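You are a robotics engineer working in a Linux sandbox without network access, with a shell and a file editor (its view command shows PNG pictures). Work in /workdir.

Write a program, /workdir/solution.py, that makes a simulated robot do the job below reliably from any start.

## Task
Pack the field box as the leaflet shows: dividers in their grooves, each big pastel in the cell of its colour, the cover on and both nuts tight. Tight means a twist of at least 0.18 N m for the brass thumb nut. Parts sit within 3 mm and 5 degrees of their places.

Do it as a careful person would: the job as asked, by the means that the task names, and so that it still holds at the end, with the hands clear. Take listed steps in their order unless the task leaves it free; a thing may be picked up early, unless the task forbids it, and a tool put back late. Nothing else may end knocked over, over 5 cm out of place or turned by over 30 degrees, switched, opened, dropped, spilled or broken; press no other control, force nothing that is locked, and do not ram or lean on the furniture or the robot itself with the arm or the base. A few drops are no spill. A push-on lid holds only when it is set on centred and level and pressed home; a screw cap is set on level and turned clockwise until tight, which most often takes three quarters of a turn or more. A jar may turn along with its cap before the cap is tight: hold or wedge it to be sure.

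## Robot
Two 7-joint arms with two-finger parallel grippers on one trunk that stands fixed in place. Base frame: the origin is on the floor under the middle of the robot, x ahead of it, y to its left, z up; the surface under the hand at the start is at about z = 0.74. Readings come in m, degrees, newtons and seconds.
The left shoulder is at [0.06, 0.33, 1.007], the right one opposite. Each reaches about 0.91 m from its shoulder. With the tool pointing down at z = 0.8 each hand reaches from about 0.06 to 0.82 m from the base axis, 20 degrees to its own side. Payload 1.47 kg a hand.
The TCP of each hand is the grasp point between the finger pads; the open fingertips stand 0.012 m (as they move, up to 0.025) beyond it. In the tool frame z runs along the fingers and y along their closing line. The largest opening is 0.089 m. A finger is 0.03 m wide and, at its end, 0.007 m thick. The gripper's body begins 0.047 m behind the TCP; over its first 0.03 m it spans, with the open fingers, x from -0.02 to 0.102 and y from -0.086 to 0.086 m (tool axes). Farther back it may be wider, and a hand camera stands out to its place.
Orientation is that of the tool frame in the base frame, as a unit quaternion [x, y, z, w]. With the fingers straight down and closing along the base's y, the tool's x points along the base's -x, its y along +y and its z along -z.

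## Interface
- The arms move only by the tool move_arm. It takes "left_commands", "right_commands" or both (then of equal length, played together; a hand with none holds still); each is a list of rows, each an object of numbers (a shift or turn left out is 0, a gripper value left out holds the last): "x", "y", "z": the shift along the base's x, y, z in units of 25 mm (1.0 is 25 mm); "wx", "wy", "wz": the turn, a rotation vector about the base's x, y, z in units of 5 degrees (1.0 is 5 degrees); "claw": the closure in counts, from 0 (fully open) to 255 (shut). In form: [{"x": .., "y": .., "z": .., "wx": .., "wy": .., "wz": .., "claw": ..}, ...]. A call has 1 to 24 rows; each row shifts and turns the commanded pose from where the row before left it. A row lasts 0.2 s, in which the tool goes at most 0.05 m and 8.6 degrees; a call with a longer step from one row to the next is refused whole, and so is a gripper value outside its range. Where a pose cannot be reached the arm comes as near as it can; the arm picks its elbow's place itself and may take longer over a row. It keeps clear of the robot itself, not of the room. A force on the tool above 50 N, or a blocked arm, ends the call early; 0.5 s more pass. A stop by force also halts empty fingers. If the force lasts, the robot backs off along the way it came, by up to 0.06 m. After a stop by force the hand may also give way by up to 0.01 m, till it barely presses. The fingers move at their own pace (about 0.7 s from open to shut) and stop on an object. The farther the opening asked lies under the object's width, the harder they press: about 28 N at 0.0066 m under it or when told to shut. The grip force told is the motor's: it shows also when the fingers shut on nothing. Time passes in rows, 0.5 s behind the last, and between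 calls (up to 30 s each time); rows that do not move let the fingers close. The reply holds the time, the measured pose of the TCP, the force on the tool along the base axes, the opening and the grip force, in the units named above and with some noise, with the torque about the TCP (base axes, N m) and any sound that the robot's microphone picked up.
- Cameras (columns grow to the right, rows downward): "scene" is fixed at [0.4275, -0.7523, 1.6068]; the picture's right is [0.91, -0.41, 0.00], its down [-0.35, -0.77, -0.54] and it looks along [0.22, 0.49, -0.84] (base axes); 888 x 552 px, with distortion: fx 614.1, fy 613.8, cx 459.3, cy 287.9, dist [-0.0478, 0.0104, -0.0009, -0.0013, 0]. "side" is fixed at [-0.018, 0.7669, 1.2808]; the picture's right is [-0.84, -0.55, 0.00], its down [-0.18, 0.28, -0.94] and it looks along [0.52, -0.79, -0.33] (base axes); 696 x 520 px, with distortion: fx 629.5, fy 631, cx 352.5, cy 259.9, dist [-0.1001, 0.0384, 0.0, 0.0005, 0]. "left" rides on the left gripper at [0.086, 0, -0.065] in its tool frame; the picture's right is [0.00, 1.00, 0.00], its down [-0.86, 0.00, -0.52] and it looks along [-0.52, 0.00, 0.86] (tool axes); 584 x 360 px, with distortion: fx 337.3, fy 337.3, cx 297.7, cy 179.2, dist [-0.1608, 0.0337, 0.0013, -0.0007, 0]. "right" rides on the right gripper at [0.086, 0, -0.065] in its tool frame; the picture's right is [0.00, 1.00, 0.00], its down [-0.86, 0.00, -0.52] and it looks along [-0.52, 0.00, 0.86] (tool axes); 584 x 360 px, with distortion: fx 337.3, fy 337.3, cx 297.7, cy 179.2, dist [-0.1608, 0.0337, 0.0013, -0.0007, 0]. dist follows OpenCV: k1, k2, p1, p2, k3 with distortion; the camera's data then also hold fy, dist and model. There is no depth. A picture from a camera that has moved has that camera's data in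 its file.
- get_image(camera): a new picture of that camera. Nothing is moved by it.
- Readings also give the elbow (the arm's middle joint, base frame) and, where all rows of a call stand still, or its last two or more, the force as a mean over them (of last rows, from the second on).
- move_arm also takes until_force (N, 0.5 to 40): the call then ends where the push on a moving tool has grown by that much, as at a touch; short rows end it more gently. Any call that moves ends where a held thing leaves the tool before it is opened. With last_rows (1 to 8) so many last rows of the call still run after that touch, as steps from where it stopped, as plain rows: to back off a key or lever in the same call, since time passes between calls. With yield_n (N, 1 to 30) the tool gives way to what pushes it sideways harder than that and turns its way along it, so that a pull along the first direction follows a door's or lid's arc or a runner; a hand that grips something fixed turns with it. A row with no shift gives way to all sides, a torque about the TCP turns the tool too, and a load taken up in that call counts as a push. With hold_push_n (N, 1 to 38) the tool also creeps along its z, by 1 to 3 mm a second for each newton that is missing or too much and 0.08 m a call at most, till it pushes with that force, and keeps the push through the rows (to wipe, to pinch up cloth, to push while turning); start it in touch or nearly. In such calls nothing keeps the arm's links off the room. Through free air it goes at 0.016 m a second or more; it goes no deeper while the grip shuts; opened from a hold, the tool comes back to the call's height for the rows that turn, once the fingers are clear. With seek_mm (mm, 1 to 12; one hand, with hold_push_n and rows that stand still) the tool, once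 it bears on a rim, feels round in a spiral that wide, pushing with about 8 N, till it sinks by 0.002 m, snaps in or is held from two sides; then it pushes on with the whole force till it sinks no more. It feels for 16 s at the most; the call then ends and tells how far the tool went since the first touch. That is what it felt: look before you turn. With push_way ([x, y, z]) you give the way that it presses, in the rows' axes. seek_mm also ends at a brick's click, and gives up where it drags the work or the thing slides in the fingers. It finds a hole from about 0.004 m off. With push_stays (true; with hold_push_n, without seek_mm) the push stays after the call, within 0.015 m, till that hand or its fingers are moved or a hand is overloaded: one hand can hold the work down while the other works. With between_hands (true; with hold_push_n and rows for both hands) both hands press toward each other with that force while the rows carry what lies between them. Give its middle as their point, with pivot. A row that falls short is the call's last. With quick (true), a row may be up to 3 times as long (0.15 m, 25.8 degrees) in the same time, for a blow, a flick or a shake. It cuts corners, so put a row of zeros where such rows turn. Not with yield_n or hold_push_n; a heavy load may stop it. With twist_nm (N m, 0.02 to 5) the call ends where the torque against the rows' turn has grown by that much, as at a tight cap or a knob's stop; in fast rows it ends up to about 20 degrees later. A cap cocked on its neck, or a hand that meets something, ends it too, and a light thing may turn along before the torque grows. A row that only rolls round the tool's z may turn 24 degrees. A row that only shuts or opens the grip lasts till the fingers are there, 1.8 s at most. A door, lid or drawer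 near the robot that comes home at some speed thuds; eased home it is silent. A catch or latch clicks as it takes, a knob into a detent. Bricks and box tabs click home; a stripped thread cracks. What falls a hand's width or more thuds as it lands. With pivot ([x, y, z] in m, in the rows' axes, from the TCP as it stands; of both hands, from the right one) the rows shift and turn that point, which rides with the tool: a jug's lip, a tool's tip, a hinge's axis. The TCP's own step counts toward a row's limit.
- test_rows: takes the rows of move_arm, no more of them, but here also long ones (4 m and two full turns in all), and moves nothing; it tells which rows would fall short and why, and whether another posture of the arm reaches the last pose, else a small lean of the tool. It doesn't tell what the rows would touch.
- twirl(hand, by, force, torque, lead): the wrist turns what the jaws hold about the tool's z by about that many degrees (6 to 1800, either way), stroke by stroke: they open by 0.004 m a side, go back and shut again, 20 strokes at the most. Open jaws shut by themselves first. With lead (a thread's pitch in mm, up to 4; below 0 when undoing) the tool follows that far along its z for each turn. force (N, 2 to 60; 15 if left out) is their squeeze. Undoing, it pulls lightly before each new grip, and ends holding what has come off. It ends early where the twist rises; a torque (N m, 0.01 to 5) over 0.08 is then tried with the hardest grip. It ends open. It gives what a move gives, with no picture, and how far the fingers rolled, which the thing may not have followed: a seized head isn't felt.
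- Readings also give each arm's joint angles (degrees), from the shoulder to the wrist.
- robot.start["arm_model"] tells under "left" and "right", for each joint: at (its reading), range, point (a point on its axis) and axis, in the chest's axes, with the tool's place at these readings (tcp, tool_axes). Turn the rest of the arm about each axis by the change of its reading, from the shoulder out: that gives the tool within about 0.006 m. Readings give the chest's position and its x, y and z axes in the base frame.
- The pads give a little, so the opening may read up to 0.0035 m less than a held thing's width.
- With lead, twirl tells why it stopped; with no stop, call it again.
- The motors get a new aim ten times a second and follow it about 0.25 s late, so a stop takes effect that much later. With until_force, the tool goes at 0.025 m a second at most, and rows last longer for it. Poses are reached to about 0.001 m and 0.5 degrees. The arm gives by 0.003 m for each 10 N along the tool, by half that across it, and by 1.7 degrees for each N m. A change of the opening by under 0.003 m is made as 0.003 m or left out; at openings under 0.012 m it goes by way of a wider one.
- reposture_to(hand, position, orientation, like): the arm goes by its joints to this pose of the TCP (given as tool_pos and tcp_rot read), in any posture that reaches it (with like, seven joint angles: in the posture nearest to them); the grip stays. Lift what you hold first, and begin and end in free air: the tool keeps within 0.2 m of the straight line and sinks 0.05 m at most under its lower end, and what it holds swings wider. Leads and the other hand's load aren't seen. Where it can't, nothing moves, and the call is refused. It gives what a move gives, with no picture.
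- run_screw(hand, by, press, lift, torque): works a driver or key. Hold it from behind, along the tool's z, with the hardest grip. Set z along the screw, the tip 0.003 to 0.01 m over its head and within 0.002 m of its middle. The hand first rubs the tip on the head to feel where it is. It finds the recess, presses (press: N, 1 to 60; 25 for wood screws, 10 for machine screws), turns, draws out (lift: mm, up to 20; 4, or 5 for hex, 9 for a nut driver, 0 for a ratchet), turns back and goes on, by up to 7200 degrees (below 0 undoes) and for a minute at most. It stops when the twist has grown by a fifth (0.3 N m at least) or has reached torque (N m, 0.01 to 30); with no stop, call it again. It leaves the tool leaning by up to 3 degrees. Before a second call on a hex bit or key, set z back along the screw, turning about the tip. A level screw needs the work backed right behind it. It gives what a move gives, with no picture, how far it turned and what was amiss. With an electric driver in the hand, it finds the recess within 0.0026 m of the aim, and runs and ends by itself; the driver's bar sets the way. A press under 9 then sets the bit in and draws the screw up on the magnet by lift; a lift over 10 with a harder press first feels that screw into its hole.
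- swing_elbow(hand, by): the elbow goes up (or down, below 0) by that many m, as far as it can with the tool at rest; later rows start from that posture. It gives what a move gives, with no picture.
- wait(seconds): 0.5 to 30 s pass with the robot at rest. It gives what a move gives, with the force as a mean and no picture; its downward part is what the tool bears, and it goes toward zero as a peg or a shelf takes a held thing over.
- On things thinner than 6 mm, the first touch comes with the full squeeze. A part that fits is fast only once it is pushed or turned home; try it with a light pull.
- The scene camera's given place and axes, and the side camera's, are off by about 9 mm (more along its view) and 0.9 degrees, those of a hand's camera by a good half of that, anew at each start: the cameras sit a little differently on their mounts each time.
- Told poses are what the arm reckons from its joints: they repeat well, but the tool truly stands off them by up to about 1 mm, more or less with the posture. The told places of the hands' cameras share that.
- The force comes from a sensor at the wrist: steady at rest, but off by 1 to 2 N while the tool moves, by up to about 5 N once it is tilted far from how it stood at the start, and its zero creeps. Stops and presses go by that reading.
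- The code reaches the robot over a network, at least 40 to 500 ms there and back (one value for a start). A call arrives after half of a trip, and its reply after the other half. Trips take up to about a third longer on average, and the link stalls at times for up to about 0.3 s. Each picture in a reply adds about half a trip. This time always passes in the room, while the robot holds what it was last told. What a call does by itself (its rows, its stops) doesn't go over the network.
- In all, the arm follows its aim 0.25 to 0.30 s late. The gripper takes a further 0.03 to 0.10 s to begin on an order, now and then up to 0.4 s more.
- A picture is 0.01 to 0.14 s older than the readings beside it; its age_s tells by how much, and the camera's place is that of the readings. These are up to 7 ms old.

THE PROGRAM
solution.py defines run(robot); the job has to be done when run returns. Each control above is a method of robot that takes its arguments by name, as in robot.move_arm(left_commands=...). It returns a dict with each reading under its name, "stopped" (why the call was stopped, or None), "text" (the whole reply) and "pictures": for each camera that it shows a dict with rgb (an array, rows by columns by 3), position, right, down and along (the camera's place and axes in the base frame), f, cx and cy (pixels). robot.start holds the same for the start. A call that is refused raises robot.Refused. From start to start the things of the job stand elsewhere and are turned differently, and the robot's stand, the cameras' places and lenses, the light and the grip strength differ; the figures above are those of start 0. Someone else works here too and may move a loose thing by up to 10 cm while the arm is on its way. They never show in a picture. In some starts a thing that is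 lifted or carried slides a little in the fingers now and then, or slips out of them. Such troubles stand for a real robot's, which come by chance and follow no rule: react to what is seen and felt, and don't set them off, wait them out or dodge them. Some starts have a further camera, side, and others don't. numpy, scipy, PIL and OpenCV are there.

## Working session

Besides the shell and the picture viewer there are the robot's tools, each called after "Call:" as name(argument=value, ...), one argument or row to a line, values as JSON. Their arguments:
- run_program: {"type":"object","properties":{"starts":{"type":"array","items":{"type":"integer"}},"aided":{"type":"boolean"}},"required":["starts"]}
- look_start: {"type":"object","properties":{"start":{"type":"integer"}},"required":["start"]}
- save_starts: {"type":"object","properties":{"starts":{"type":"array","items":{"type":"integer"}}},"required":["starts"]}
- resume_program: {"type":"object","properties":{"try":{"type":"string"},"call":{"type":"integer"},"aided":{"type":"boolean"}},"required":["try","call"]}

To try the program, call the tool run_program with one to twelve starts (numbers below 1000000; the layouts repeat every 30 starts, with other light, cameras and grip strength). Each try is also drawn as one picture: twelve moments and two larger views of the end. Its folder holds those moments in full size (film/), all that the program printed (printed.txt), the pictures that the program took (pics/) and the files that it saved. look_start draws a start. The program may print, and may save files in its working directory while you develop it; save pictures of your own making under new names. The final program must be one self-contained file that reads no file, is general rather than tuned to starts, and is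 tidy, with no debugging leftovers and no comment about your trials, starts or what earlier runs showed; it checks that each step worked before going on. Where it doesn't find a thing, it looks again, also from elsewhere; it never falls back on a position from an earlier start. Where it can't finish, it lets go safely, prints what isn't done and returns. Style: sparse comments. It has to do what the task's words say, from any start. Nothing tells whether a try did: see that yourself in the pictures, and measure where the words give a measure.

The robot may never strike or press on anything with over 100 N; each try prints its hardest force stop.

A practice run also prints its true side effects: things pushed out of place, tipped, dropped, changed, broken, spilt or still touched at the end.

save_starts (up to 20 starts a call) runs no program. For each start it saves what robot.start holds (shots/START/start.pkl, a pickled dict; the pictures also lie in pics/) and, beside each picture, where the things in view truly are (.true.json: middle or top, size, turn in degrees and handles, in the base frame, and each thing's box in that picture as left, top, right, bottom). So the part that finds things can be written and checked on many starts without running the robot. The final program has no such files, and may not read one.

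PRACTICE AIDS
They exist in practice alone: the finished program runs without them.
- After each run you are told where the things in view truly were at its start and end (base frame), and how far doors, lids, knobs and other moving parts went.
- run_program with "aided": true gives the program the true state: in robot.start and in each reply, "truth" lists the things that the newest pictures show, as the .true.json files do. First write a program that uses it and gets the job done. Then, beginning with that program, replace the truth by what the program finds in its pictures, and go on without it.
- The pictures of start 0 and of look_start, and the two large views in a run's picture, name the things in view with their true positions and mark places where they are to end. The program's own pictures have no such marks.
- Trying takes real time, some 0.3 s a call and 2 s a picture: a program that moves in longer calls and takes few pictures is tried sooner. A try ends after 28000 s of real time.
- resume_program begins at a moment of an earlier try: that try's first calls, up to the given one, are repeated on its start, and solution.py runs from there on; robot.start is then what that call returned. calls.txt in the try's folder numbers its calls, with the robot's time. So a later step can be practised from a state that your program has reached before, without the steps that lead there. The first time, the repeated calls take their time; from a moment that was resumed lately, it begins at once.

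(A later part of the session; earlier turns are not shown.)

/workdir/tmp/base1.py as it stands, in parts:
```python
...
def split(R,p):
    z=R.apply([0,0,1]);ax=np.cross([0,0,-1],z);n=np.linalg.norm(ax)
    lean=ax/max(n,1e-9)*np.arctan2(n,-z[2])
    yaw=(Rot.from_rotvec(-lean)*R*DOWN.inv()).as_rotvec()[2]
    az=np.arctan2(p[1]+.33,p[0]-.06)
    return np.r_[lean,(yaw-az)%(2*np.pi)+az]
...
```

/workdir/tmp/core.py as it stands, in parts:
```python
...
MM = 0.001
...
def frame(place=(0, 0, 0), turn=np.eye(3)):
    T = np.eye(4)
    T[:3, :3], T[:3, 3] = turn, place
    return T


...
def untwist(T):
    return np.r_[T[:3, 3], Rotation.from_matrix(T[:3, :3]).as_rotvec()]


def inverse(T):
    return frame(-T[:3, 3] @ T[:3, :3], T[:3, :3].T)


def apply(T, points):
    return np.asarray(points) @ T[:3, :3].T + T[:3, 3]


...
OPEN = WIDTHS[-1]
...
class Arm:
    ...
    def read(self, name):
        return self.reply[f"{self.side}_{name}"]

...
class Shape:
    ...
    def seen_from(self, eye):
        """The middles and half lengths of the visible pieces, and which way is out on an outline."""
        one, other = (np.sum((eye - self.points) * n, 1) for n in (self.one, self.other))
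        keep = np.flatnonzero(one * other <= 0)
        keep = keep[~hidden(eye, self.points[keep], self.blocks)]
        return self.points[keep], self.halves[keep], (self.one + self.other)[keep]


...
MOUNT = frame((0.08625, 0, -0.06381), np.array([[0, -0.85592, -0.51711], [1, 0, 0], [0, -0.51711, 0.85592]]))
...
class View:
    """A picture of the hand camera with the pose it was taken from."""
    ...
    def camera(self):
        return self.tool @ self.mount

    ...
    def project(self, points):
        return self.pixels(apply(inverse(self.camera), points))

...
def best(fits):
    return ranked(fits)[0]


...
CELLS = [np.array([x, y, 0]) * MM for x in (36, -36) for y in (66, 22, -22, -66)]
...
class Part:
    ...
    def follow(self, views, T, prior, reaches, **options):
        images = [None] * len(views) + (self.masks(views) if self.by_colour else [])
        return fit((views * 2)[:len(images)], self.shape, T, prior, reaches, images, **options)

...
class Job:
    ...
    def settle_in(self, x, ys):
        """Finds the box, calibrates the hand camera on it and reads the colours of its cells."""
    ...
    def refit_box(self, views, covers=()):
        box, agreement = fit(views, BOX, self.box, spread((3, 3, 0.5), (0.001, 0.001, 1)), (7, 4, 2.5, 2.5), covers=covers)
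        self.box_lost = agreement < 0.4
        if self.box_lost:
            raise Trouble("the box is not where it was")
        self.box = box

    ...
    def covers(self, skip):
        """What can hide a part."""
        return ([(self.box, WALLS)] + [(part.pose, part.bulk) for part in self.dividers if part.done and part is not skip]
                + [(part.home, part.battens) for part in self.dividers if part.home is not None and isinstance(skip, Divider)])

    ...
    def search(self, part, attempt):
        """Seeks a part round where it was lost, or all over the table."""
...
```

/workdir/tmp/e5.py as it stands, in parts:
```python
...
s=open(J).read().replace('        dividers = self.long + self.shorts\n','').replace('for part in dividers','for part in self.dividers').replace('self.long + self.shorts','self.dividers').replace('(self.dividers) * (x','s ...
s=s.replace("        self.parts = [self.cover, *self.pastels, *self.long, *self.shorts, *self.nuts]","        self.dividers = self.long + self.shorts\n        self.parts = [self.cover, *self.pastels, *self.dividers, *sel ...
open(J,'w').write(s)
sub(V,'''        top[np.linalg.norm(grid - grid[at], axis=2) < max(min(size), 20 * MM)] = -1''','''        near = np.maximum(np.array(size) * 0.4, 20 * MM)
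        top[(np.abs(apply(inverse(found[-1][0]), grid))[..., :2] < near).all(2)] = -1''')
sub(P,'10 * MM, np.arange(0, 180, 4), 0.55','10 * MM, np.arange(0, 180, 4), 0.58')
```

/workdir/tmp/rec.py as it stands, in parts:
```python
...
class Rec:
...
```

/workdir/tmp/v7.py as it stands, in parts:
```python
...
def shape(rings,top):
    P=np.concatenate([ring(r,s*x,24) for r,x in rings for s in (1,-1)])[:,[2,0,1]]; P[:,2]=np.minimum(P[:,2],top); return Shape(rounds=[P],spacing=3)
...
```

```bash
cd /workdir; ls runs/034_start219 runs/034_start219/film; ls runs/034_start219/pics | wc -l; cat runs/034_start219/printed.txt; head -5 runs/034_start219/calls.txt; tail -3 runs/034_start219/calls.txt | cut -c1-300
```

```text
runs/034_start219:
calls.txt
film
film.png
pics
printed.txt
solution.py

runs/034_start219/film:
00_0s.png
01_46s.png
02_114s.png
03_144s.png
04_247s.png
05_341s.png
06_474s.png
07_650s.png
08_892s.png
09_1042s.png
10_1265s.png
11_1466s.png
296
long divider: it is not in sight
The field box is packed.
1 3.7 s move_arm
2 4.8 s move_arm
3 8.3 s reposture_to
4 11.5 s move_arm
5 11.7 s get_image
708 1463.5 s get_image
709 1465.4 s move_arm
710 1465.6 s get_image
```

View /workdir/runs/034_start219/film.png

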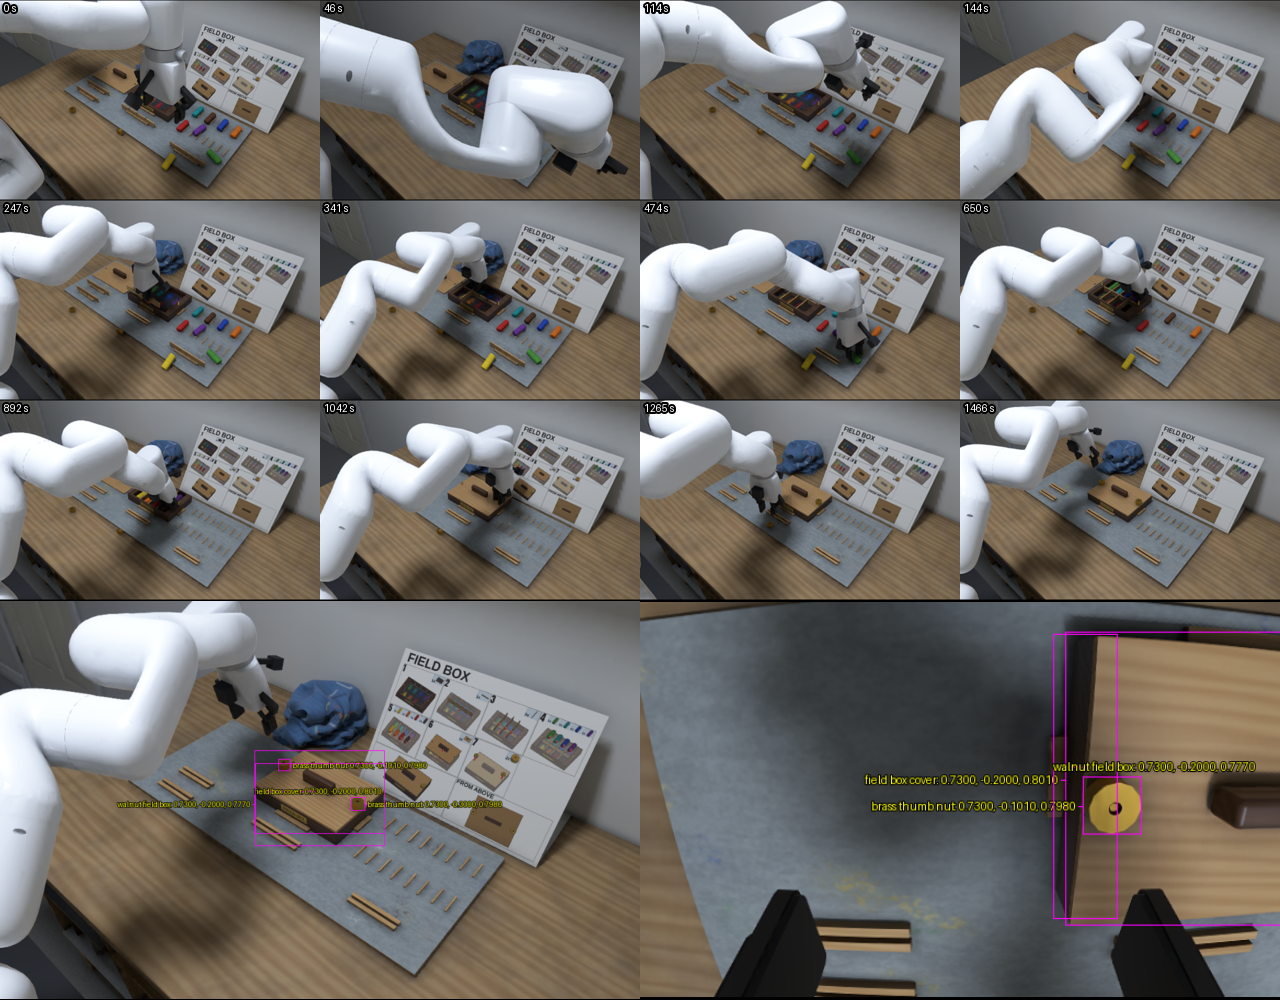

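```bash
cd /workdir/runs/034_start219; awk '$2>820 && $2<1080' calls.txt | awk '{printf "%s:%s:%s  ", $1,$2,$4} END {print ""}' | sed 's/move_arm/m/g; s/get_image/IMG/g'; ls pics | tail -80 | tr '\n' ' '; cat pics/$(ls pics | grep json | tail -1)
```

```text
469:820.4:m  470:822.3:m  471:823.6:m  472:825.0:m  473:826.7:m  474:828.8:m  475:830.1:m  476:830.2:IMG  477:831.4:m  478:835.1:m  479:836.2:m  480:837.9:m  481:839.2:m  482:840.8:m  483:841.0:IMG  484:842.9:m  485:843.0:IMG  486:844.9:m  487:846.4:m  488:847.3:m  489:848.1:m  490:849.6:m  491:850.7:m  492:853.5:m  493:855.4:m  494:856.5:m  495:857.5:m  496:859.4:m  497:860.7:m  498:862.3:m  499:862.5:IMG  500:864.4:m  501:864.5:IMG  502:868.4:m  503:868.5:IMG  504:870.5:m  505:870.6:IMG  506:873.0:m  507:874.3:m  508:874.4:IMG  509:877.0:m  510:878.9:m  511:880.1:m  512:881.6:m  513:883.3:m  514:885.4:m  515:886.7:m  516:886.8:IMG  517:888.2:m  518:892.1:m  519:893.5:m  520:895.4:m  521:896.7:m  522:898.3:m  523:898.5:IMG  524:900.4:m  525:900.5:IMG  526:902.4:m  527:903.9:m  528:905.4:m  529:906.5:m  530:909.1:m  531:910.2:m  532:911.3:m  533:912.1:m  534:913.2:m  535:915.1:m  536:916.4:m  537:918.0:m  538:918.1:IMG  539:920.1:m  540:920.2:IMG  541:922.3:m  542:922.4:IMG  543:924.4:m  544:924.5:IMG  545:927.3:m  546:927.4:IMG  547:929.4:m  548:929.5:IMG  549:932.1:m  550:932.2:IMG  551:934.1:m  552:934.3:IMG  553:936.4:m  554:937.7:m  555:937.8:IMG  556:940.4:m  557:942.3:m  558:943.9:m  559:945.4:m  560:947.1:m  561:949.9:m  562:951.0:m  563:951.1:IMG  564:952.4:wait  565:953.7:m  566:954.6:m  567:955.5:m  568:956.3:m  569:957.2:m  570:958.1:m  571:959.0:m  572:959.9:m  573:960.8:m  574:961.7:m  575:962.9:m  576:964.8:m  577:965.9:wait  578:968.1:m  579:969.3:wait  580:970.5:m  581:971.6:m  582:972.5:m  583:973.4:m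  584:974.2:m  585:975.1:m  586:976.0:m  587:976.9:m  588:977.8:m  589:978.7:m  590:979.6:m  591:980.4:m  592:982.2:m  593:983.3:wait  594:984.6:m  595:985.5:m  596:986.4:m  597:987.3:m  598:988.2:m  599:989.0:m  600:990.0:m  601:991.6:m  602:992.5:m  603:993.4:m  604:994.3:m  605:995.2:m  606:997.3:m  607:998.4:wait  608:1001.0:m  609:1002.1:m  610:1003.8:m  611:1004.9:m  612:1006.4:m  613:1006.5:IMG  614:1009.3:m  615:1009.4:IMG  616:1012.4:m  617:1012.5:IMG  618:1014.5:m  619:1014.6:IMG  620:1017.7:m  621:1019.1:m  622:1019.3:IMG  623:1021.8:m  624:1023.7:m  625:1024.8:m  626:1026.3:m  627:1028.2:m  628:1032.1:m  629:1032.2:IMG  630:1033.4:wait  631:1035.5:m  632:1036.4:m  633:1037.3:m  634:1038.2:m  635:1039.0:m  636:1040.9:m  637:1042.1:wait  638:1043.8:m  639:1044.9:m  640:1046.0:m  641:1047.5:m  
509_right.json 509_right.png 512_right.json 512_right.png 520_right.json 520_right.png 527_right.json 527_right.png 529_right.json 529_right.png 544_right.json 544_right.png 546_right.json 546_right.png 548_right.json 548_right.png 550_right.json 550_right.png 553_right.json 553_right.png 561_right.json 561_right.png 569_right.json 569_right.png 571_right.json 571_right.png 584_right.json 584_right.png 586_right.json 586_right.png 588_right.json 588_right.png 590_right.json 590_right.png 592_right.json 592_right.png 594_right.json 594_right.png 596_right.json 596_right.png 598_right.json 598_right.png 601_right.json 601_right.png 610_right.json 610_right.png 661_right.json 661_right.png 663_right.json 663_right.png 665_right.json 665_right.png 667_right.json 667_right.png 670_right.json 670_right.png 677_right.json 677_right.png 703_right.json 703_right.png 705_right.json 705_right.png 707_right.json 707_right.png 709_right.json 709_right.png 712_right.json 712_right.png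 725_right.json 725_right.png 727_right.json 727_right.png 731_right.json 731_right.png 738_right.json 738_right.png 762_right.json 762_right.png 764_right.json 764_right.png {"position": [0.7909, -0.031, 0.9731], "right": [-0.0007, -1.0, -0.0004], "down": [-0.945, 0.0005, 0.3271], "along": [-0.3271, 0.0005, -0.945], "f": 337.3, "cx": 297.7, "cy": 179.2, "fy": 337.3, "dist": [-0.1608, 0.0337, 0.0013, -0.0007, 0], "model": "radial", "age_s": 0.048}
```

```bash
cd /workdir/runs/034_start219; python3 - <<'E'
import cv2,numpy as np
def g(n):
    im=cv2.imread('pics/%d_right.png'%n); cv2.putText(im,str(n),(5,20),0,0.7,(0,255,255),2); return im
ns=[569,571,584,586,592,594]
cv2.imwrite('/workdir/tmp/m.png',np.vstack([np.hstack([g(a),g(b)]) for a,b in zip(ns[::2],ns[1::2])]))
E
```

```text
(no output)
```

View /workdir/tmp/m.png

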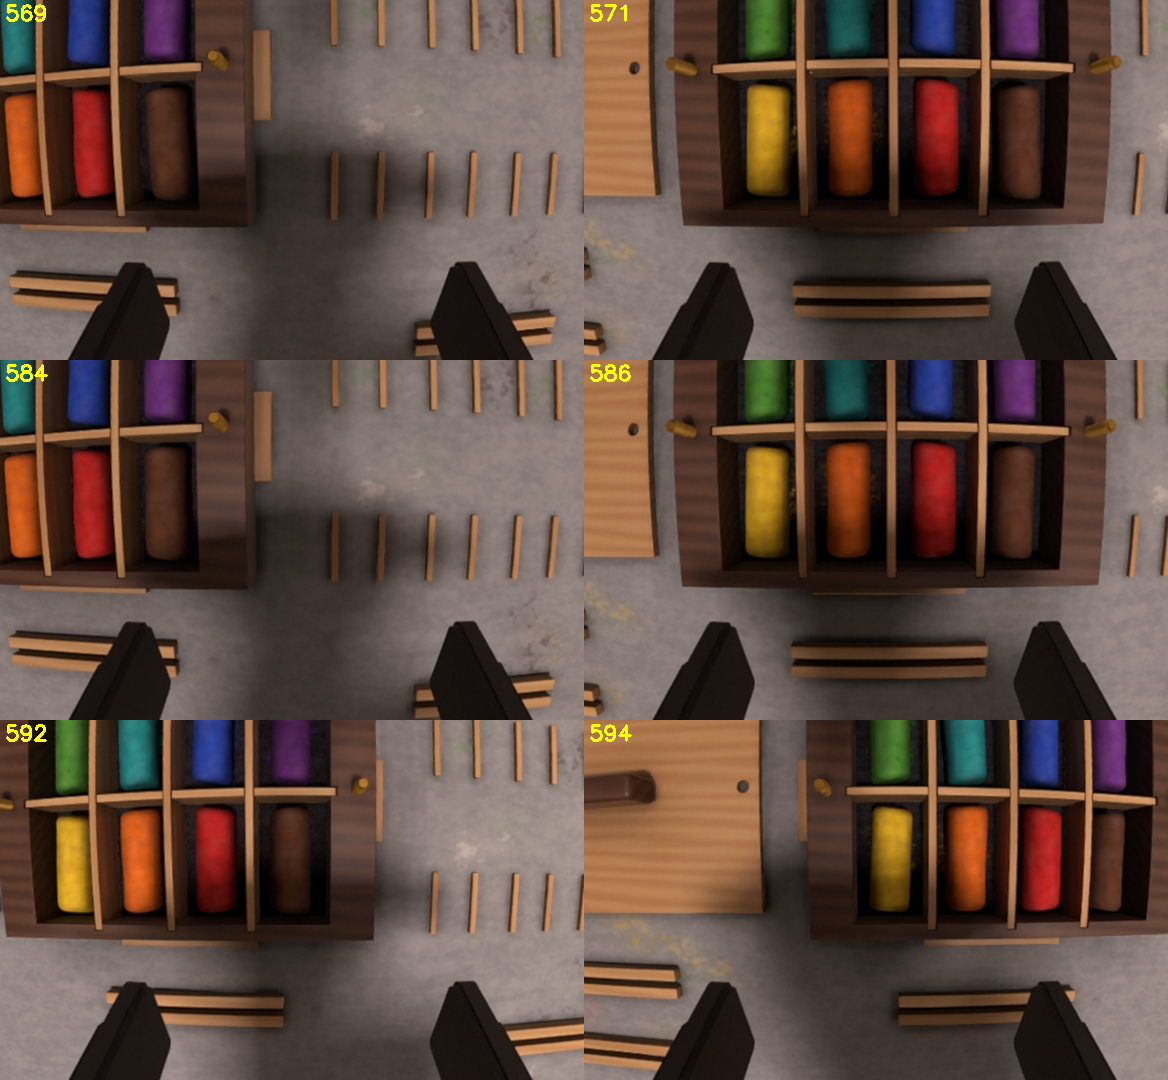

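```bash
cd /workdir; cat > tmp/w12.py <<'E'
import sys,json,glob,os
sys.path.insert(0,'/workdir/tmp')
from core import *
def load(d):
    out=[]
    for f in sorted(glob.glob(d+'/pics/*_right.json')):
        n=int(os.path.basename(f).split('_')[0]); p=json.load(open(f)); p['file']=f[:-4]+'png'; out.append((n,p))
    return out
def V(p,mount=MOUNT,light=(128.,1.),w=OPEN):
    p=dict(p); p['rgb']=cv2.imread(p['file'])[...,::-1].copy(); return View(p,w,mount,light)
class Fake:
    def __init__(s,pics):
        s.start={f'{h}_{k}':v for h in('left','right') for k,v in(('tool_pos',[0,0,1]),('tcp_rot',[0,1,0,0]),('gripper_width',OPEN))}
def setup(d):
    pics=load(d); pics=[x for x in pics if x[0]>0]
    J=Job(Fake(pics)); it=iter(pics)
    J.look=lambda *a,**k: V(next(it)[1],J.mount,J.light)
    J.sight_all=lambda *a: None
    J.settle_in(0.63,(-0.55,-0.25,0.05))
    return J,dict(pics)
if __name__=='__main__':
    J,pics=setup('/workdir/runs/034_start219')
    print(J.box[:3,3],[p.colour for p in J.pastels])
    for p in J.dividers: p.pose=J.box@p.target; p.done=True
    for a,b in ((569,571),(584,586),(592,594)):
        views=[V(pics[n],J.mount,J.light) for n in (a,b)]
        J.refit_box(views)
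        for p in J.pastels[4:]:
            t=J.box@p.target
            fits=[p.follow(views,t@frame(y*MM*Y),p.room,(9,6,4,3,2.5),covers=J.covers(p)) for y in (0,-4,4,-8,8)]
            print(a,b,p.colour,[(np.round(untwist(inverse(t)@T)[:2]*1e3,1).tolist(),round(q,2)) for T,q in fits] if p.colour=='brown' else np.round(untwist(inverse(t)@best(fits)[0])[:2]*1e3,1))
        ims=[]
        for v in views:
            im=cv2.resize(np.clip(v.rgb[...,::-1]*1.6,0,255).astype(np.uint8),None,fx=4,fy=4,interpolation=cv2.INTER_CUBIC)
            p=J.pastels[-1]
            for T,c in ((J.box@p.target,(0,255,0)),(J.box@p.target@frame(6*MM*Y),(255,0,255))):
                pts,_,_=p.shape.seen_from(apply(inverse(T),v.camera[:3,3]))
                for u in v.project(apply(T,pts)): cv2.circle(im,tuple(np.int32(u*4+1.5)),2,c,-1)
            u=np.int32(v.project(T[:3,3])*4); im=np.pad(im,((400,400),(400,400),(0,0))); ims.append(im[u[1]+400-320:u[1]+400+320,u[0]+400-150:u[0]+400+150])
        cv2.imwrite('/workdir/tmp/b%d.png'%a,np.hstack(ims))
    cv2.imwrite('/workdir/tmp/m.png',np.hstack([cv2.imread('/workdir/tmp/b%d.png'%a) for a in (584,592)]))
E
python3 tmp/w12.py
```

```text
[ 0.73117876 -0.20002186  0.78481804] ['green', 'teal', 'blue', 'purple', 'yellow', 'orange', 'red', 'brown']
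569 571 yellow [-0.   0.6]
569 571 orange [0.4 0.5]
569 571 red [-0.  -0.2]
569 571 brown [([-1.7, -0.5], 0.54), ([-1.5, -0.7], 0.52), ([-1.2, 1.4], 0.45), ([-1.6, -4.5], 0.43), ([-1.3, 4.2], 0.47)]
584 586 yellow [-0.3  0.9]
584 586 orange [0.4 0.4]
584 586 red [-0.  -0.2]
584 586 brown [([-0.6, 1.2], 0.59), ([-0.6, -1.9], 0.49), ([-0.5, 1.3], 0.59), ([-0.6, -3.5], 0.49), ([-0.2, 4.0], 0.47)]
592 594 yellow [-0.2 -0.2]
592 594 orange [0.3 0.5]
592 594 red [ 0.1 -0.1]
592 594 brown [([-0.5, 1.5], 0.66), ([-0.4, -0.1], 0.53), ([-0.4, 1.5], 0.65), ([-0.7, -8.0], 0.4), ([2.0, 8.1], 0.43)]
```

View /workdir/tmp/m.png

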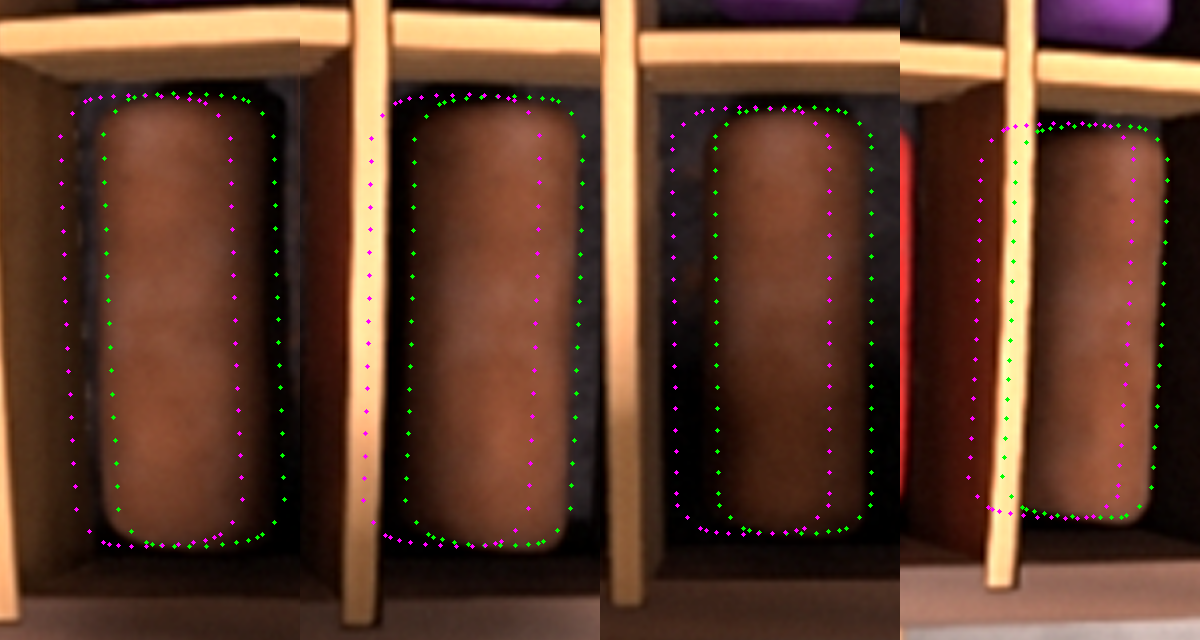

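```bash
cd /workdir/tmp; cat rec.py; python3 - <<'E'
import json,glob
f=sorted(glob.glob('/workdir/shots/*/pics/*scene*.true.json')+glob.glob('/workdir/shots/*/*scene*.true.json'))[0]
d=json.load(open(f)); d=d['things'] if isinstance(d,dict) else d
for t in d:
    if 'pastel' in t['name']: print(t)
E
cat > w13.py <<'E'
from rec import *
import glob,collections
ORDER=['green','teal','blue','purple','yellow','orange','red','brown']
H=collections.Counter()
for d in sorted(glob.glob('/workdir/runs/03[23]_*')):
    R=Rec(os.path.basename(d))
    for c,cell in zip(ORDER,CELLS):
        ev=[e for e in R.r['events'] if e['kind']=='placed' and e['name']==c+' pastel']
        if not ev: continue
        log=open(d+'/log.txt').read()
        # the last time it was worked on
        import re
        calls=[int(m) for m in re.findall(r'== %s pastel call (\d+)'%c,log)]
        first=[e for e in ev if R.r['views'][e['view']]['call']>calls[-1]][0]
        ser=[]
        for v in R.r['views'][first['view']-1:]:
            tr={t['name']:t for t in v['truth'] or []}
            if 'big %s pastel'%c in tr:
                t=tr['big %s pastel'%c]; s=(round(t['centre'][1]*1e3),round(t['centre'][2]*1e3),round(t['tilt']))
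                if not ser or ser[-1][1]!=s: ser.append((v['call'],s))
        if ser:
            H[ser[-1][1][1:]]+=1
            ys=[s[0] for _,s in ser]; ts=[s[2] for _,s in ser]
            if max(ys)-min(ys)>=2 or max(ts)-min(ts)>2: print(os.path.basename(d),c,ser)
print(sorted(H.items(),key=lambda k:k[0][1]))
E
python3 w13.py
```

```text
import sys,pickle,os
sys.path.insert(0,'/workdir/tmp')
os.system('cat /workdir/src/[a-z]_*.py > /workdir/tmp/core.py')
from core import *
import core
class Rec:
        s.r=pickle.load(open('/workdir/runs/%s/rec.pkl'%path,'rb')); s.events=s.r['events']; s.mount=s.r['mount']; s.light=s.r['light']; s.box=s.r['box']
    def view(s,i):
        v=s.r['views'][i]; p=dict(v['pic']); p['rgb']=cv2.imdecode(p['png'],1)
        w=View(p,v['width'],s.mount,s.light); w.truth=v['truth']; w.call=v['call']; w.age=p.get('age_s'); return w
def F(T):
    v = untwist(T); return '[%s|%s]' % (' '.join('%5.1f' % x for x in v[:3] * 1e3), ' '.join('%5.1f' % x for x in np.degrees(v[3:])))
def O(T):
    return 'None' if T is None else '(%s y%.1f p%.1f t%.1f)' % (' '.join('%.1f' % x for x in T[:3, 3] * 1e3), heading(T[:3, 0]), 90 - angle(T[:3, 0], Z), angle(T[:3, 2], Z))
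def drawn(view,items,scale=2,crop=None):
    im=cv2.resize(np.clip(view.rgb,0,255).astype(np.uint8),None,fx=scale,fy=scale,interpolation=cv2.INTER_CUBIC)
    for shape,T,col in items:
        pts,halves,_=shape.seen_from(apply(inverse(T),view.camera[:3,3]))
        ok=view.shows(apply(T,pts))
        for p,h in zip(pts[ok],halves[ok]):
            a,b=((view.project(apply(T,[p-h*.5,p+h*.5]))+.5)*scale-.5)
            cv2.line(im,tuple(np.int32(a*16)),tuple(np.int32(b*16)),col,1,cv2.LINE_AA,4)
    if crop: im=im[crop[1]*scale:crop[3]*scale,crop[0]*scale:crop[2]*scale]
    return im
def sheet(ims,cols,name):
    h=max(i.shape[0] for i in ims); w=max(i.shape[1] for i in ims)
    ims=[cv2.copyMakeBorder(i,0,h-i.shape[0],0,w-i.shape[1],cv2.BORDER_CONSTANT) for i in ims]
    while len(ims)%cols: ims.append(ims[0]*0)
    cv2.imwrite('/workdir/tmp/'+name,np.vstack([np.hstack(ims[i:i+cols]) for i in range(0,len(ims),cols)])[...,::-1])
class Fake:
    start=pickle.load(open('/workdir/shots/0/start.pkl','rb')); Refused=KeyError
def job_of(R,state=None,box=None):
    j=Job(Fake()); j.mount,j.light,j.box=R.mount,R.light,R.box if box is None else box
    for p,q in zip(j.parts,state or []): p.__dict__.update(q)
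    return j
def things(views):
    out={}
    for v in views:
        t=v.truth or []
        for x in t: out[(x['name'],tuple(np.round(x['centre'],2)))]=x
    return list(out.values())
def err(p,T,th):
    tr=[t for t in th if p.name in t['name'] and 'yaw' in t]
    if T is None or not tr: return None
    c=T[:3,3]+T[:3,2]*(-.0125 if 'div' in p.name else .0105 if 'cover' in p.name else 0)
    t=min(tr,key=lambda t:np.linalg.norm(t['centre']-c)); return (c-t['centre'])*1e3,t
{'name': 'big yellow pastel', 'centre': [0.668, -0.484, 0.761], 'size': [0.06, 0.023, 0.02], 'yaw': 0.0, 'tilt': 0, 'foot_top_z': [0.751, 0.771], 'box': [503, 391, 543, 421]}
{'name': 'big orange pastel', 'centre': [0.768, -0.541, 0.761], 'size': [0.06, 0.023, 0.02], 'yaw': 0.0, 'tilt': 0, 'foot_top_z': [0.751, 0.771], 'box': [582, 398, 623, 426]}
{'name': 'big red pastel', 'centre': [0.632, -0.366, 0.762], 'size': [0.06, 0.022, 0.02], 'yaw': -69.0, 'tilt': 12, 'foot_top_z': [0.749, 0.774], 'box': [449, 333, 484, 366]}
{'name': 'big brown pastel', 'centre': [0.768, -0.427, 0.761], 'size': [0.059, 0.023, 0.02], 'yaw': 0.0, 'tilt': 0, 'foot_top_z': [0.751, 0.771], 'box': [544, 335, 583, 362]}
{'name': 'big green pastel', 'centre': [0.609, -0.594, 0.757], 'size': [0.06, 0.023, 0.02], 'yaw': -69.0, 'tilt': 17, 'foot_top_z': [0.738, 0.776], 'box': [504, 473, 544, 515]}
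{'name': 'big teal pastel', 'centre': [0.768, -0.37, 0.761], 'size': [0.059, 0.022, 0.02], 'yaw': 0.0, 'tilt': 0, 'foot_top_z': [0.751, 0.771], 'box': [526, 307, 564, 332]}
{'name': 'big blue pastel', 'centre': [0.768, -0.484, 0.761], 'size': [0.06, 0.023, 0.02], 'yaw': 0.0, 'tilt': 0, 'foot_top_z': [0.751, 0.771], 'box': [563, 365, 602, 393]}
{'name': 'big purple pastel', 'centre': [0.668, -0.427, 0.761], 'size': [0.059, 0.022, 0.02], 'yaw': 0.0, 'tilt': 0, 'foot_top_z': [0.751, 0.771], 'box': [486, 360, 525, 387]}
032_start118 green [(272, (-135, 769, 30)), (340, (-136, 769, 30)), (390, (-135, 769, 30)), (683, (-134, 769, 30))]
032_start118 teal [(296, (-177, 769, 0)), (323, (-178, 769, 0)), (390, (-177, 769, 0)), (728, (-176, 769, 0))]
032_start118 blue [(340, (-224, 769, 0)), (390, (-223, 769, 0)), (648, (-222, 769, 0))]
032_start99 purple [(398, (-265, 769, 0)), (478, (-266, 769, 0)), (527, (-265, 769, 0)), (543, (-266, 769, 0)), (754, (-265, 769, 0)), (808, (-264, 769, 0))]
033_start121 blue [(319, (-222, 769, 0)), (611, (-221, 769, 0)), (650, (-223, 769, 0)), (685, (-222, 769, 0))]
033_start121 purple [(359, (-266, 769, 0)), (611, (-265, 769, 0)), (650, (-267, 769, 0))]
033_start141 teal [(311, (-178, 769, 0)), (367, (-179, 769, 0)), (660, (-180, 769, 0))]
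033_start143 green [(287, (-182, 769, 31)), (374, (-183, 769, 31)), (577, (-184, 769, 31))]
[((769, 0), 103), ((770, 26), 1), ((769, 27), 7), ((770, 28), 20), ((770, 29), 3), ((769, 29), 6), ((769, 30), 11), ((769, 31), 1), ((770, 74), 1), ((770, 111), 1), ((769, 149), 1), ((769, 151), 2), ((769, 176), 2), ((769, 179), 1)]
```

```bash
cd /workdir/runs; python3 - <<'E'
import re,glob,numpy as np,collections
rows=[]
for f in sorted(glob.glob('/workdir/runs/03[23]_*/log.txt')):
    n=collections.Counter(); since=0; w=None; prev={}
    for l in open(f):
        if l.startswith('=='): since=0; grips=[]
        m=re.search(r'r grip (\S+) -> (\S+)',l)
        if m: grips.append((float(m[1]),float(m[2])))
        m=re.search(r'in place (\w+) pastel (\w+) \[(.*?)\|(.*?)\] (\S+)\s+OFF\((.*?) y(\S+)\) ERR\((.*?) y\S+ tilt(\d+)',l)
        if m:
            e=list(map(float,m[3].split())); o=list(map(float,m[6].split())); er=list(map(float,m[8].split()))
            kind='review' if since or not l or 'in place' in last else ('nudge' if any(g[0]==17.5 for g in grips) else 'drop')
            gw=[g[1] for g in grips if g[0] in (17.5,0.0)]
            rows.append(dict(run=f.split('/')[-2],c=m[1],done=m[2]=='True',e=e,o=o,er=er,t=int(m[9]),kind=kind,w=gw[-1] if gw else 0,q=float(m[5]),pt=prev.get(m[1])))
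            prev[m[1]]=int(m[9]); since+=1
        last=l
cls=lambda t: None if t is None else 0 if min(t,180-t)<12 else 30 if min(t,180-t)<45 else 70
for k in ('drop','nudge','review'):
    print(k,collections.Counter(cls(r['t']) for r in rows if r['kind']==k))
print('nudge transitions',collections.Counter((cls(r['pt']),cls(r['t'])) for r in rows if r['kind']=='nudge'))
for a in (0,30,70):
    w=[r['w'] for r in rows if r['kind']=='nudge' and cls(r['pt'])==a]; print('from',a,'pinch width',np.round(np.percentile(w,[0,10,50,90,100]),1) if w else None)
for r in rows:
    if cls(r['t'])==70: print(r)
for k in ('own','review'):
  for c in ['green','teal','blue','purple','yellow','orange','red','brown']:
    R=[r for r in rows if r['c']==c and (r['kind']=='review')==(k=='review')]
    d=np.array([np.subtract(r['e'],r['o']) for r in R]); print(k,c,len(R),d.mean(0).round(2),d.std(0).round(2))
for a in (0,30,70):
    R=[r for r in rows if cls(r['t'])==a]; d=np.array([np.subtract(r['e'],r['o']) for r in R]); print(a,len(R),d.mean(0).round(2),d.std(0).round(2),'z',np.mean([r['e'][2] for r in R]).round(2))
E
```

```text
drop Counter({0: 93, 30: 65, 70: 2})
nudge Counter({0: 109, 30: 65, 70: 2})
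review Counter({0: 128, 30: 62, 70: 2})
nudge transitions Counter({(0, 0): 95, (30, 30): 64, (30, 0): 14, (70, 70): 2, (0, 30): 1})
from 0 pinch width [17.1 19.1 19.5 19.8 20.5]
from 30 pinch width [16.  17.9 18.8 19.9 20.4]
from 70 pinch width [19.2 19.2 19.4 19.6 19.6]
{'run': '032_start106', 'c': 'blue', 'done': False, 'e': [-2.2, 1.4, 0.8], 'o': [-4.0, 2.0, 1.0], 'er': [1.6, -0.3, -0.8], 't': 106, 'kind': 'drop', 'w': 21.2, 'q': 0.63, 'pt': None}
{'run': '032_start106', 'c': 'blue', 'done': False, 'e': [-1.7, -1.7, 0.7], 'o': [-2.0, -1.0, 1.0], 'er': [-0.1, -0.7, -0.8], 't': 111, 'kind': 'nudge', 'w': 19.6, 'q': 0.63, 'pt': 106}
{'run': '032_start106', 'c': 'blue', 'done': True, 'e': [-1.3, -0.1, 0.6], 'o': [-2.0, 0.0, 1.0], 'er': [0.5, 0.2, -0.8], 't': 111, 'kind': 'nudge', 'w': 19.2, 'q': 0.64, 'pt': 111}
{'run': '032_start106', 'c': 'blue', 'done': True, 'e': [-0.9, -0.3, 0.3], 'o': [-2.0, 0.0, 1.0], 'er': [0.3, 0.2, -1.1], 't': 111, 'kind': 'review', 'w': 19.2, 'q': 0.71, 'pt': 111}
{'run': '032_start107', 'c': 'yellow', 'done': True, 'e': [0.7, -0.5, 1.0], 'o': [1.6, 0.7, 1.7], 'er': [-0.9, -1.2, -0.6], 't': 74, 'kind': 'drop', 'w': 21.3, 'q': 0.6, 'pt': None}
{'run': '032_start107', 'c': 'yellow', 'done': True, 'e': [0.5, -0.1, 1.2], 'o': [1.5, 0.7, 1.7], 'er': [-1.0, -0.9, -0.6], 't': 74, 'kind': 'review', 'w': 17.1, 'q': 0.67, 'pt': 74}
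own green 34 [-0.09 -0.25  0.66] [0.41 0.45 0.44]
own teal 39 [-0.09 -0.09  0.62] [0.41 0.45 0.42]
own blue 40 [-0.3  -0.11  0.49] [0.54 0.47 0.4 ]
own purple 42 [-0.37  0.05  0.46] [0.51 0.51 0.52]
own yellow 46 [-0.39 -0.16  0.13] [0.46 0.66 0.8 ]
own orange 40 [-0.54 -0.19 -0.18] [1.   0.53 0.69]
own red 48 [-0.66 -0.26  0.  ] [0.82 0.74 0.7 ]
own brown 47 [-0.2  -0.2  -1.38] [0.52 0.7  0.77]
review green 24 [-0.11  0.07  0.49] [0.51 0.5  0.54]
review teal 24 [-0.03  0.22  0.52] [0.43 0.39 0.41]
review blue 24 [-0.02  0.14  0.39] [0.45 0.5  0.47]
review purple 24 [-0.45  0.05  0.34] [0.44 0.42 0.37]
review yellow 24 [-0.32 -0.28 -0.02] [0.57 0.62 0.87]
review orange 24 [-0.21 -0.15 -0.33] [1.   0.61 0.79]
review red 24 [-0.8  -0.24 -0.32] [0.71 0.66 0.79]
review brown 24 [-0.01  0.13 -0.8 ] [0.69 0.86 0.77]
0 330 [-0.4  -0.12  0.25] [0.68 0.58 0.73] z 0.58
30 192 [-0.16 -0.05 -0.28] [0.57 0.64 0.96] z 0.47
70 6 [ 0.33 -0.62 -0.47] [1.01 0.35 0.19] z 0.77
```

```bash
cd /workdir; cp solution.py tmp/solution_run034.py; cat > solution.py <<'E'
def run(robot):
    r = robot.get_image(camera="right")
    t = r["truth"]
    for x in t["things"] if isinstance(t, dict) else t:
        if "pastel" in x["name"] or "box" in x["name"]:
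            print(x)
E
```

```text
(no output)
```

Call:
resume_program(
  try="034_start219",
  call=548,
  aided=true,
)

```text
start 219: the program ran to its end; ended at 930 s after 1 calls; force stops 0; side effects: none; picture: runs/035_start219/film.png
truly, at the start (base frame, m): long divider middle [0.598, -0.2, 0.763], turned -90.0 degrees; short divider middle [0.613, 0.06, 0.763], turned -90.0 degrees; short divider middle [0.555, 0.06, 0.763], turned -90.0 degrees; short divider middle [0.568, -0.46, 0.763], turned -90.0 degrees; big yellow pastel middle [0.507, -0.43, 0.76], turned 1.0 degrees; big orange pastel middle [0.768, -0.541, 0.761], turned 0.0 degrees; big red pastel middle [0.668, -0.37, 0.761], turned 0.0 degrees; big brown pastel middle [0.768, -0.427, 0.761], turned 0.0 degrees; big green pastel middle [0.619, -0.537, 0.761], turned 73.0 degrees; big teal pastel middle [0.768, -0.37, 0.761], turned 0.0 degrees; big blue pastel middle [0.768, -0.484, 0.761], turned 0.0 degrees; big purple pastel middle [0.69, -0.43, 0.762], turned 172.0 degrees; field box cover middle [0.741, 0.055, 0.767], turned -90.0 degrees; brass thumb nut middle [0.501, -0.201, 0.752], turned -88.0 degrees; brass thumb nut middle [0.459, 0.039, 0.747], turned 115.0 degrees; packing board middle [0.673, -0.2, 0.749], turned -90.0 degrees
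truly, at the end (base frame, m): long divider middle [0.731, -0.2, 0.771], turned 90.0 degrees; short divider middle [0.73, -0.156, 0.771], turned -180.0 degrees; short divider middle [0.73, -0.2, 0.771], turned -180.0 degrees; short divider middle [0.73, -0.244, 0.771], turned 0.0 degrees; big yellow pastel middle [0.695, -0.134, 0.769], turned -3.0 degrees; big orange pastel middle [0.696, -0.178, 0.769], turned 0.0 degrees; big red pastel middle [0.696, -0.223, 0.769], turned 0.0 degrees; big brown pastel middle [0.694, -0.265, 0.77], turned 0.0 degrees; big green pastel middle [0.767, -0.134, 0.769], turned -179.0 degrees; big teal pastel middle [0.767, -0.177, 0.769], turned 3.0 degrees; big blue pastel middle [0.768, -0.221, 0.769], turned -1.0 degrees; big purple pastel middle [0.767, -0.266, 0.769], turned 180.0 degrees; field box cover middle [0.741, 0.055, 0.767], turned -90.0 degrees; brass thumb nut middle [0.501, -0.201, 0.752], turned -88.0 degrees; brass thumb nut middle [0.459, 0.039, 0.747], turned 115.0 degrees; packing board middle [0.673, -0.2, 0.749], turned -90.0 degrees
{'name': 'big yellow pastel', 'centre': [0.695, -0.134, 0.769], 'size': [0.06, 0.023, 0.02], 'yaw': -3.0, 'tilt': 0, 'foot_top_z': [0.759, 0.779]}
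{'name': 'big orange pastel', 'centre': [0.696, -0.178, 0.769], 'size': [0.06, 0.023, 0.02], 'yaw': 0.0, 'tilt': 0, 'foot_top_z': [0.759, 0.779]}
{'name': 'big red pastel', 'centre': [0.696, -0.223, 0.769], 'size': [0.06, 0.022, 0.02], 'yaw': 0.0, 'tilt': 0, 'foot_top_z': [0.759, 0.779]}
{'name': 'big brown pastel', 'centre': [0.694, -0.265, 0.77], 'size': [0.059, 0.023, 0.02], 'yaw': 0.0, 'tilt': 28, 'foot_top_z': [0.755, 0.784]}
{'name': 'big green pastel', 'centre': [0.767, -0.134, 0.769], 'size': [0.06, 0.023, 0.02], 'yaw': -179.0, 'tilt': 30, 'foot_top_z': [0.755, 0.784]}
{'name': 'big teal pastel', 'centre': [0.767, -0.177, 0.769], 'size': [0.059, 0.022, 0.02], 'yaw': 3.0, 'tilt': 0, 'foot_top_z': [0.759, 0.779]}
{'name': 'big blue pastel', 'centre': [0.768, -0.221, 0.769], 'size': [0.06, 0.023, 0.02], 'yaw': -1.0, 'tilt': 0, 'foot_top_z': [0.759, 0.779]}
{'name': 'big purple pastel', 'centre': [0.767, -0.266, 0.769], 'size': [0.059, 0.022, 0.02], 'yaw': 180.0, 'tilt': 0, 'foot_top_z': [0.759, 0.779]}
{'name': 'field box cover', 'centre': [0.741, 0.055, 0.767], 'size': [0.22, 0.158, 0.032], 'yaw': -90.0, 'tilt': 0, 'foot_top_z': [0.751, 0.783]}
```

```bash
cd /workdir; cat > solution.py <<'E'
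def run(robot):
    robot.wait(seconds=0.5)
E
```

```text
(no output)
```

Call:
resume_program(
  try="034_start219",
  call=615,
  aided=true,
)

```text
start 219: the program ran to its end; ended at 1011 s after 1 calls; force stops 0; side effects: none; picture: runs/036_start219/film.png
truly, at the start (base frame, m): long divider middle [0.598, -0.2, 0.763], turned -90.0 degrees; short divider middle [0.613, 0.06, 0.763], turned -90.0 degrees; short divider middle [0.555, 0.06, 0.763], turned -90.0 degrees; short divider middle [0.568, -0.46, 0.763], turned -90.0 degrees; big yellow pastel middle [0.507, -0.43, 0.76], turned 1.0 degrees; big orange pastel middle [0.768, -0.541, 0.761], turned 0.0 degrees; big red pastel middle [0.668, -0.37, 0.761], turned 0.0 degrees; big brown pastel middle [0.768, -0.427, 0.761], turned 0.0 degrees; big green pastel middle [0.619, -0.537, 0.761], turned 73.0 degrees; big teal pastel middle [0.768, -0.37, 0.761], turned 0.0 degrees; big blue pastel middle [0.768, -0.484, 0.761], turned 0.0 degrees; big purple pastel middle [0.69, -0.43, 0.762], turned 172.0 degrees; field box cover middle [0.741, 0.055, 0.767], turned -90.0 degrees; brass thumb nut middle [0.501, -0.201, 0.752], turned -88.0 degrees; brass thumb nut middle [0.459, 0.039, 0.747], turned 115.0 degrees; packing board middle [0.673, -0.2, 0.749], turned -90.0 degrees
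truly, at the end (base frame, m): long divider middle [0.73, -0.201, 0.771], turned 90.0 degrees; short divider middle [0.729, -0.156, 0.771], turned -180.0 degrees; short divider middle [0.73, -0.2, 0.771], turned -180.0 degrees; short divider middle [0.73, -0.245, 0.771], turned 0.0 degrees; big yellow pastel middle [0.694, -0.135, 0.769], turned -3.0 degrees; big orange pastel middle [0.696, -0.178, 0.769], turned 0.0 degrees; big red pastel middle [0.695, -0.223, 0.769], turned 0.0 degrees; big brown pastel middle [0.694, -0.266, 0.77], turned 0.0 degrees; big green pastel middle [0.766, -0.134, 0.769], turned -179.0 degrees; big teal pastel middle [0.766, -0.177, 0.769], turned 3.0 degrees; big blue pastel middle [0.767, -0.222, 0.769], turned -1.0 degrees; big purple pastel middle [0.766, -0.266, 0.769], turned -180.0 degrees; field box cover middle [0.73, -0.202, 0.801], turned -90.0 degrees; brass thumb nut middle [0.501, -0.201, 0.752], turned -88.0 degrees; brass thumb nut middle [0.459, 0.039, 0.747], turned 115.0 degrees; walnut field box middle [0.73, -0.201, 0.777], turned -90.0 degrees
```

```bash
cd /workdir/runs/034_start219; awk '$1>=615' calls.txt | awk '{printf "%s:%s:%s  ", $1,$2,$4} END {print ""}' | sed 's/move_arm/m/g; s/get_image/IMG/g'
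```

```text
615:1009.4:IMG  616:1012.4:m  617:1012.5:IMG  618:1014.5:m  619:1014.6:IMG  620:1017.7:m  621:1019.1:m  622:1019.3:IMG  623:1021.8:m  624:1023.7:m  625:1024.8:m  626:1026.3:m  627:1028.2:m  628:1032.1:m  629:1032.2:IMG  630:1033.4:wait  631:1035.5:m  632:1036.4:m  633:1037.3:m  634:1038.2:m  635:1039.0:m  636:1040.9:m  637:1042.1:wait  638:1043.8:m  639:1044.9:m  640:1046.0:m  641:1047.5:m  642:1097.9:twirl  643:1099.3:m  644:1149.1:twirl  645:1150.5:m  646:1201.1:twirl  647:1202.6:m  648:1214.8:twirl  649:1216.2:m  650:1218.1:m  651:1219.8:m  652:1219.9:IMG  653:1221.9:m  654:1222.0:IMG  655:1224.7:m  656:1224.8:IMG  657:1226.8:m  658:1226.9:IMG  659:1229.6:m  660:1231.1:m  661:1231.2:IMG  662:1233.8:m  663:1235.6:m  664:1236.7:m  665:1238.2:m  666:1240.1:m  667:1243.6:m  668:1245.1:m  669:1249.5:m  670:1250.6:m  671:1252.3:m  672:1253.8:m  673:1259.3:m  674:1259.4:IMG  675:1261.5:m  676:1261.6:IMG  677:1265.3:m  678:1266.5:m  679:1266.7:IMG  680:1269.2:m  681:1271.1:m  682:1272.4:m  683:1273.9:m  684:1275.6:m  685:1278.2:m  686:1278.3:IMG  687:1279.5:wait  688:1281.8:m  689:1282.7:m  690:1283.6:m  691:1284.5:m  692:1286.2:m  693:1287.3:wait  694:1289.1:m  695:1290.2:m  696:1291.2:m  697:1292.2:m  698:1342.6:twirl  699:1343.5:m  700:1393.5:twirl  701:1394.9:m  702:1445.3:twirl  703:1446.2:m  704:1458.3:twirl  705:1459.8:m  706:1461.7:m  707:1463.3:m  708:1463.5:IMG  709:1465.4:m  710:1465.6:IMG  
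```

Call:
resume_program(
  try="034_start219",
  call=645,
  aided=true,
)

```text
start 219: the program ran to its end; ended at 1152 s after 1 calls; force stops 0; side effects: none; picture: runs/037_start219/film.png
truly, at the start (base frame, m): long divider middle [0.598, -0.2, 0.763], turned -90.0 degrees; short divider middle [0.613, 0.06, 0.763], turned -90.0 degrees; short divider middle [0.555, 0.06, 0.763], turned -90.0 degrees; short divider middle [0.568, -0.46, 0.763], turned -90.0 degrees; big yellow pastel middle [0.507, -0.43, 0.76], turned 1.0 degrees; big orange pastel middle [0.768, -0.541, 0.761], turned 0.0 degrees; big red pastel middle [0.668, -0.37, 0.761], turned 0.0 degrees; big brown pastel middle [0.768, -0.427, 0.761], turned 0.0 degrees; big green pastel middle [0.619, -0.537, 0.761], turned 73.0 degrees; big teal pastel middle [0.768, -0.37, 0.761], turned 0.0 degrees; big blue pastel middle [0.768, -0.484, 0.761], turned 0.0 degrees; big purple pastel middle [0.69, -0.43, 0.762], turned 172.0 degrees; field box cover middle [0.741, 0.055, 0.767], turned -90.0 degrees; brass thumb nut middle [0.501, -0.201, 0.752], turned -88.0 degrees; brass thumb nut middle [0.459, 0.039, 0.747], turned 115.0 degrees; packing board middle [0.673, -0.2, 0.749], turned -90.0 degrees
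truly, at the end (base frame, m): field box cover middle [0.73, -0.2, 0.801], turned -90.0 degrees; brass thumb nut middle [0.501, -0.201, 0.752], turned -88.0 degrees; brass thumb nut middle [0.73, -0.299, 0.8], turned 52.0 degrees; walnut field box middle [0.73, -0.2, 0.777], turned -90.0 degrees; packing board middle [0.673, -0.2, 0.749], turned -90.0 degrees; field box leaflet middle [0.947, -0.424, 0.873], turned -89.0 degrees; blue painting t-shirt middle [0.953, -0.022, 0.784], its own corners (two of the hem, then the upper outer ends) [[1.047, -0.014, 0.744], [0.943, -0.04, 0.742], [1.034, 0.107, 0.752], [1.022, -0.082, 0.741]], the middle of its top edge [0.843, 0.01, 0.745], 12% lying open
```

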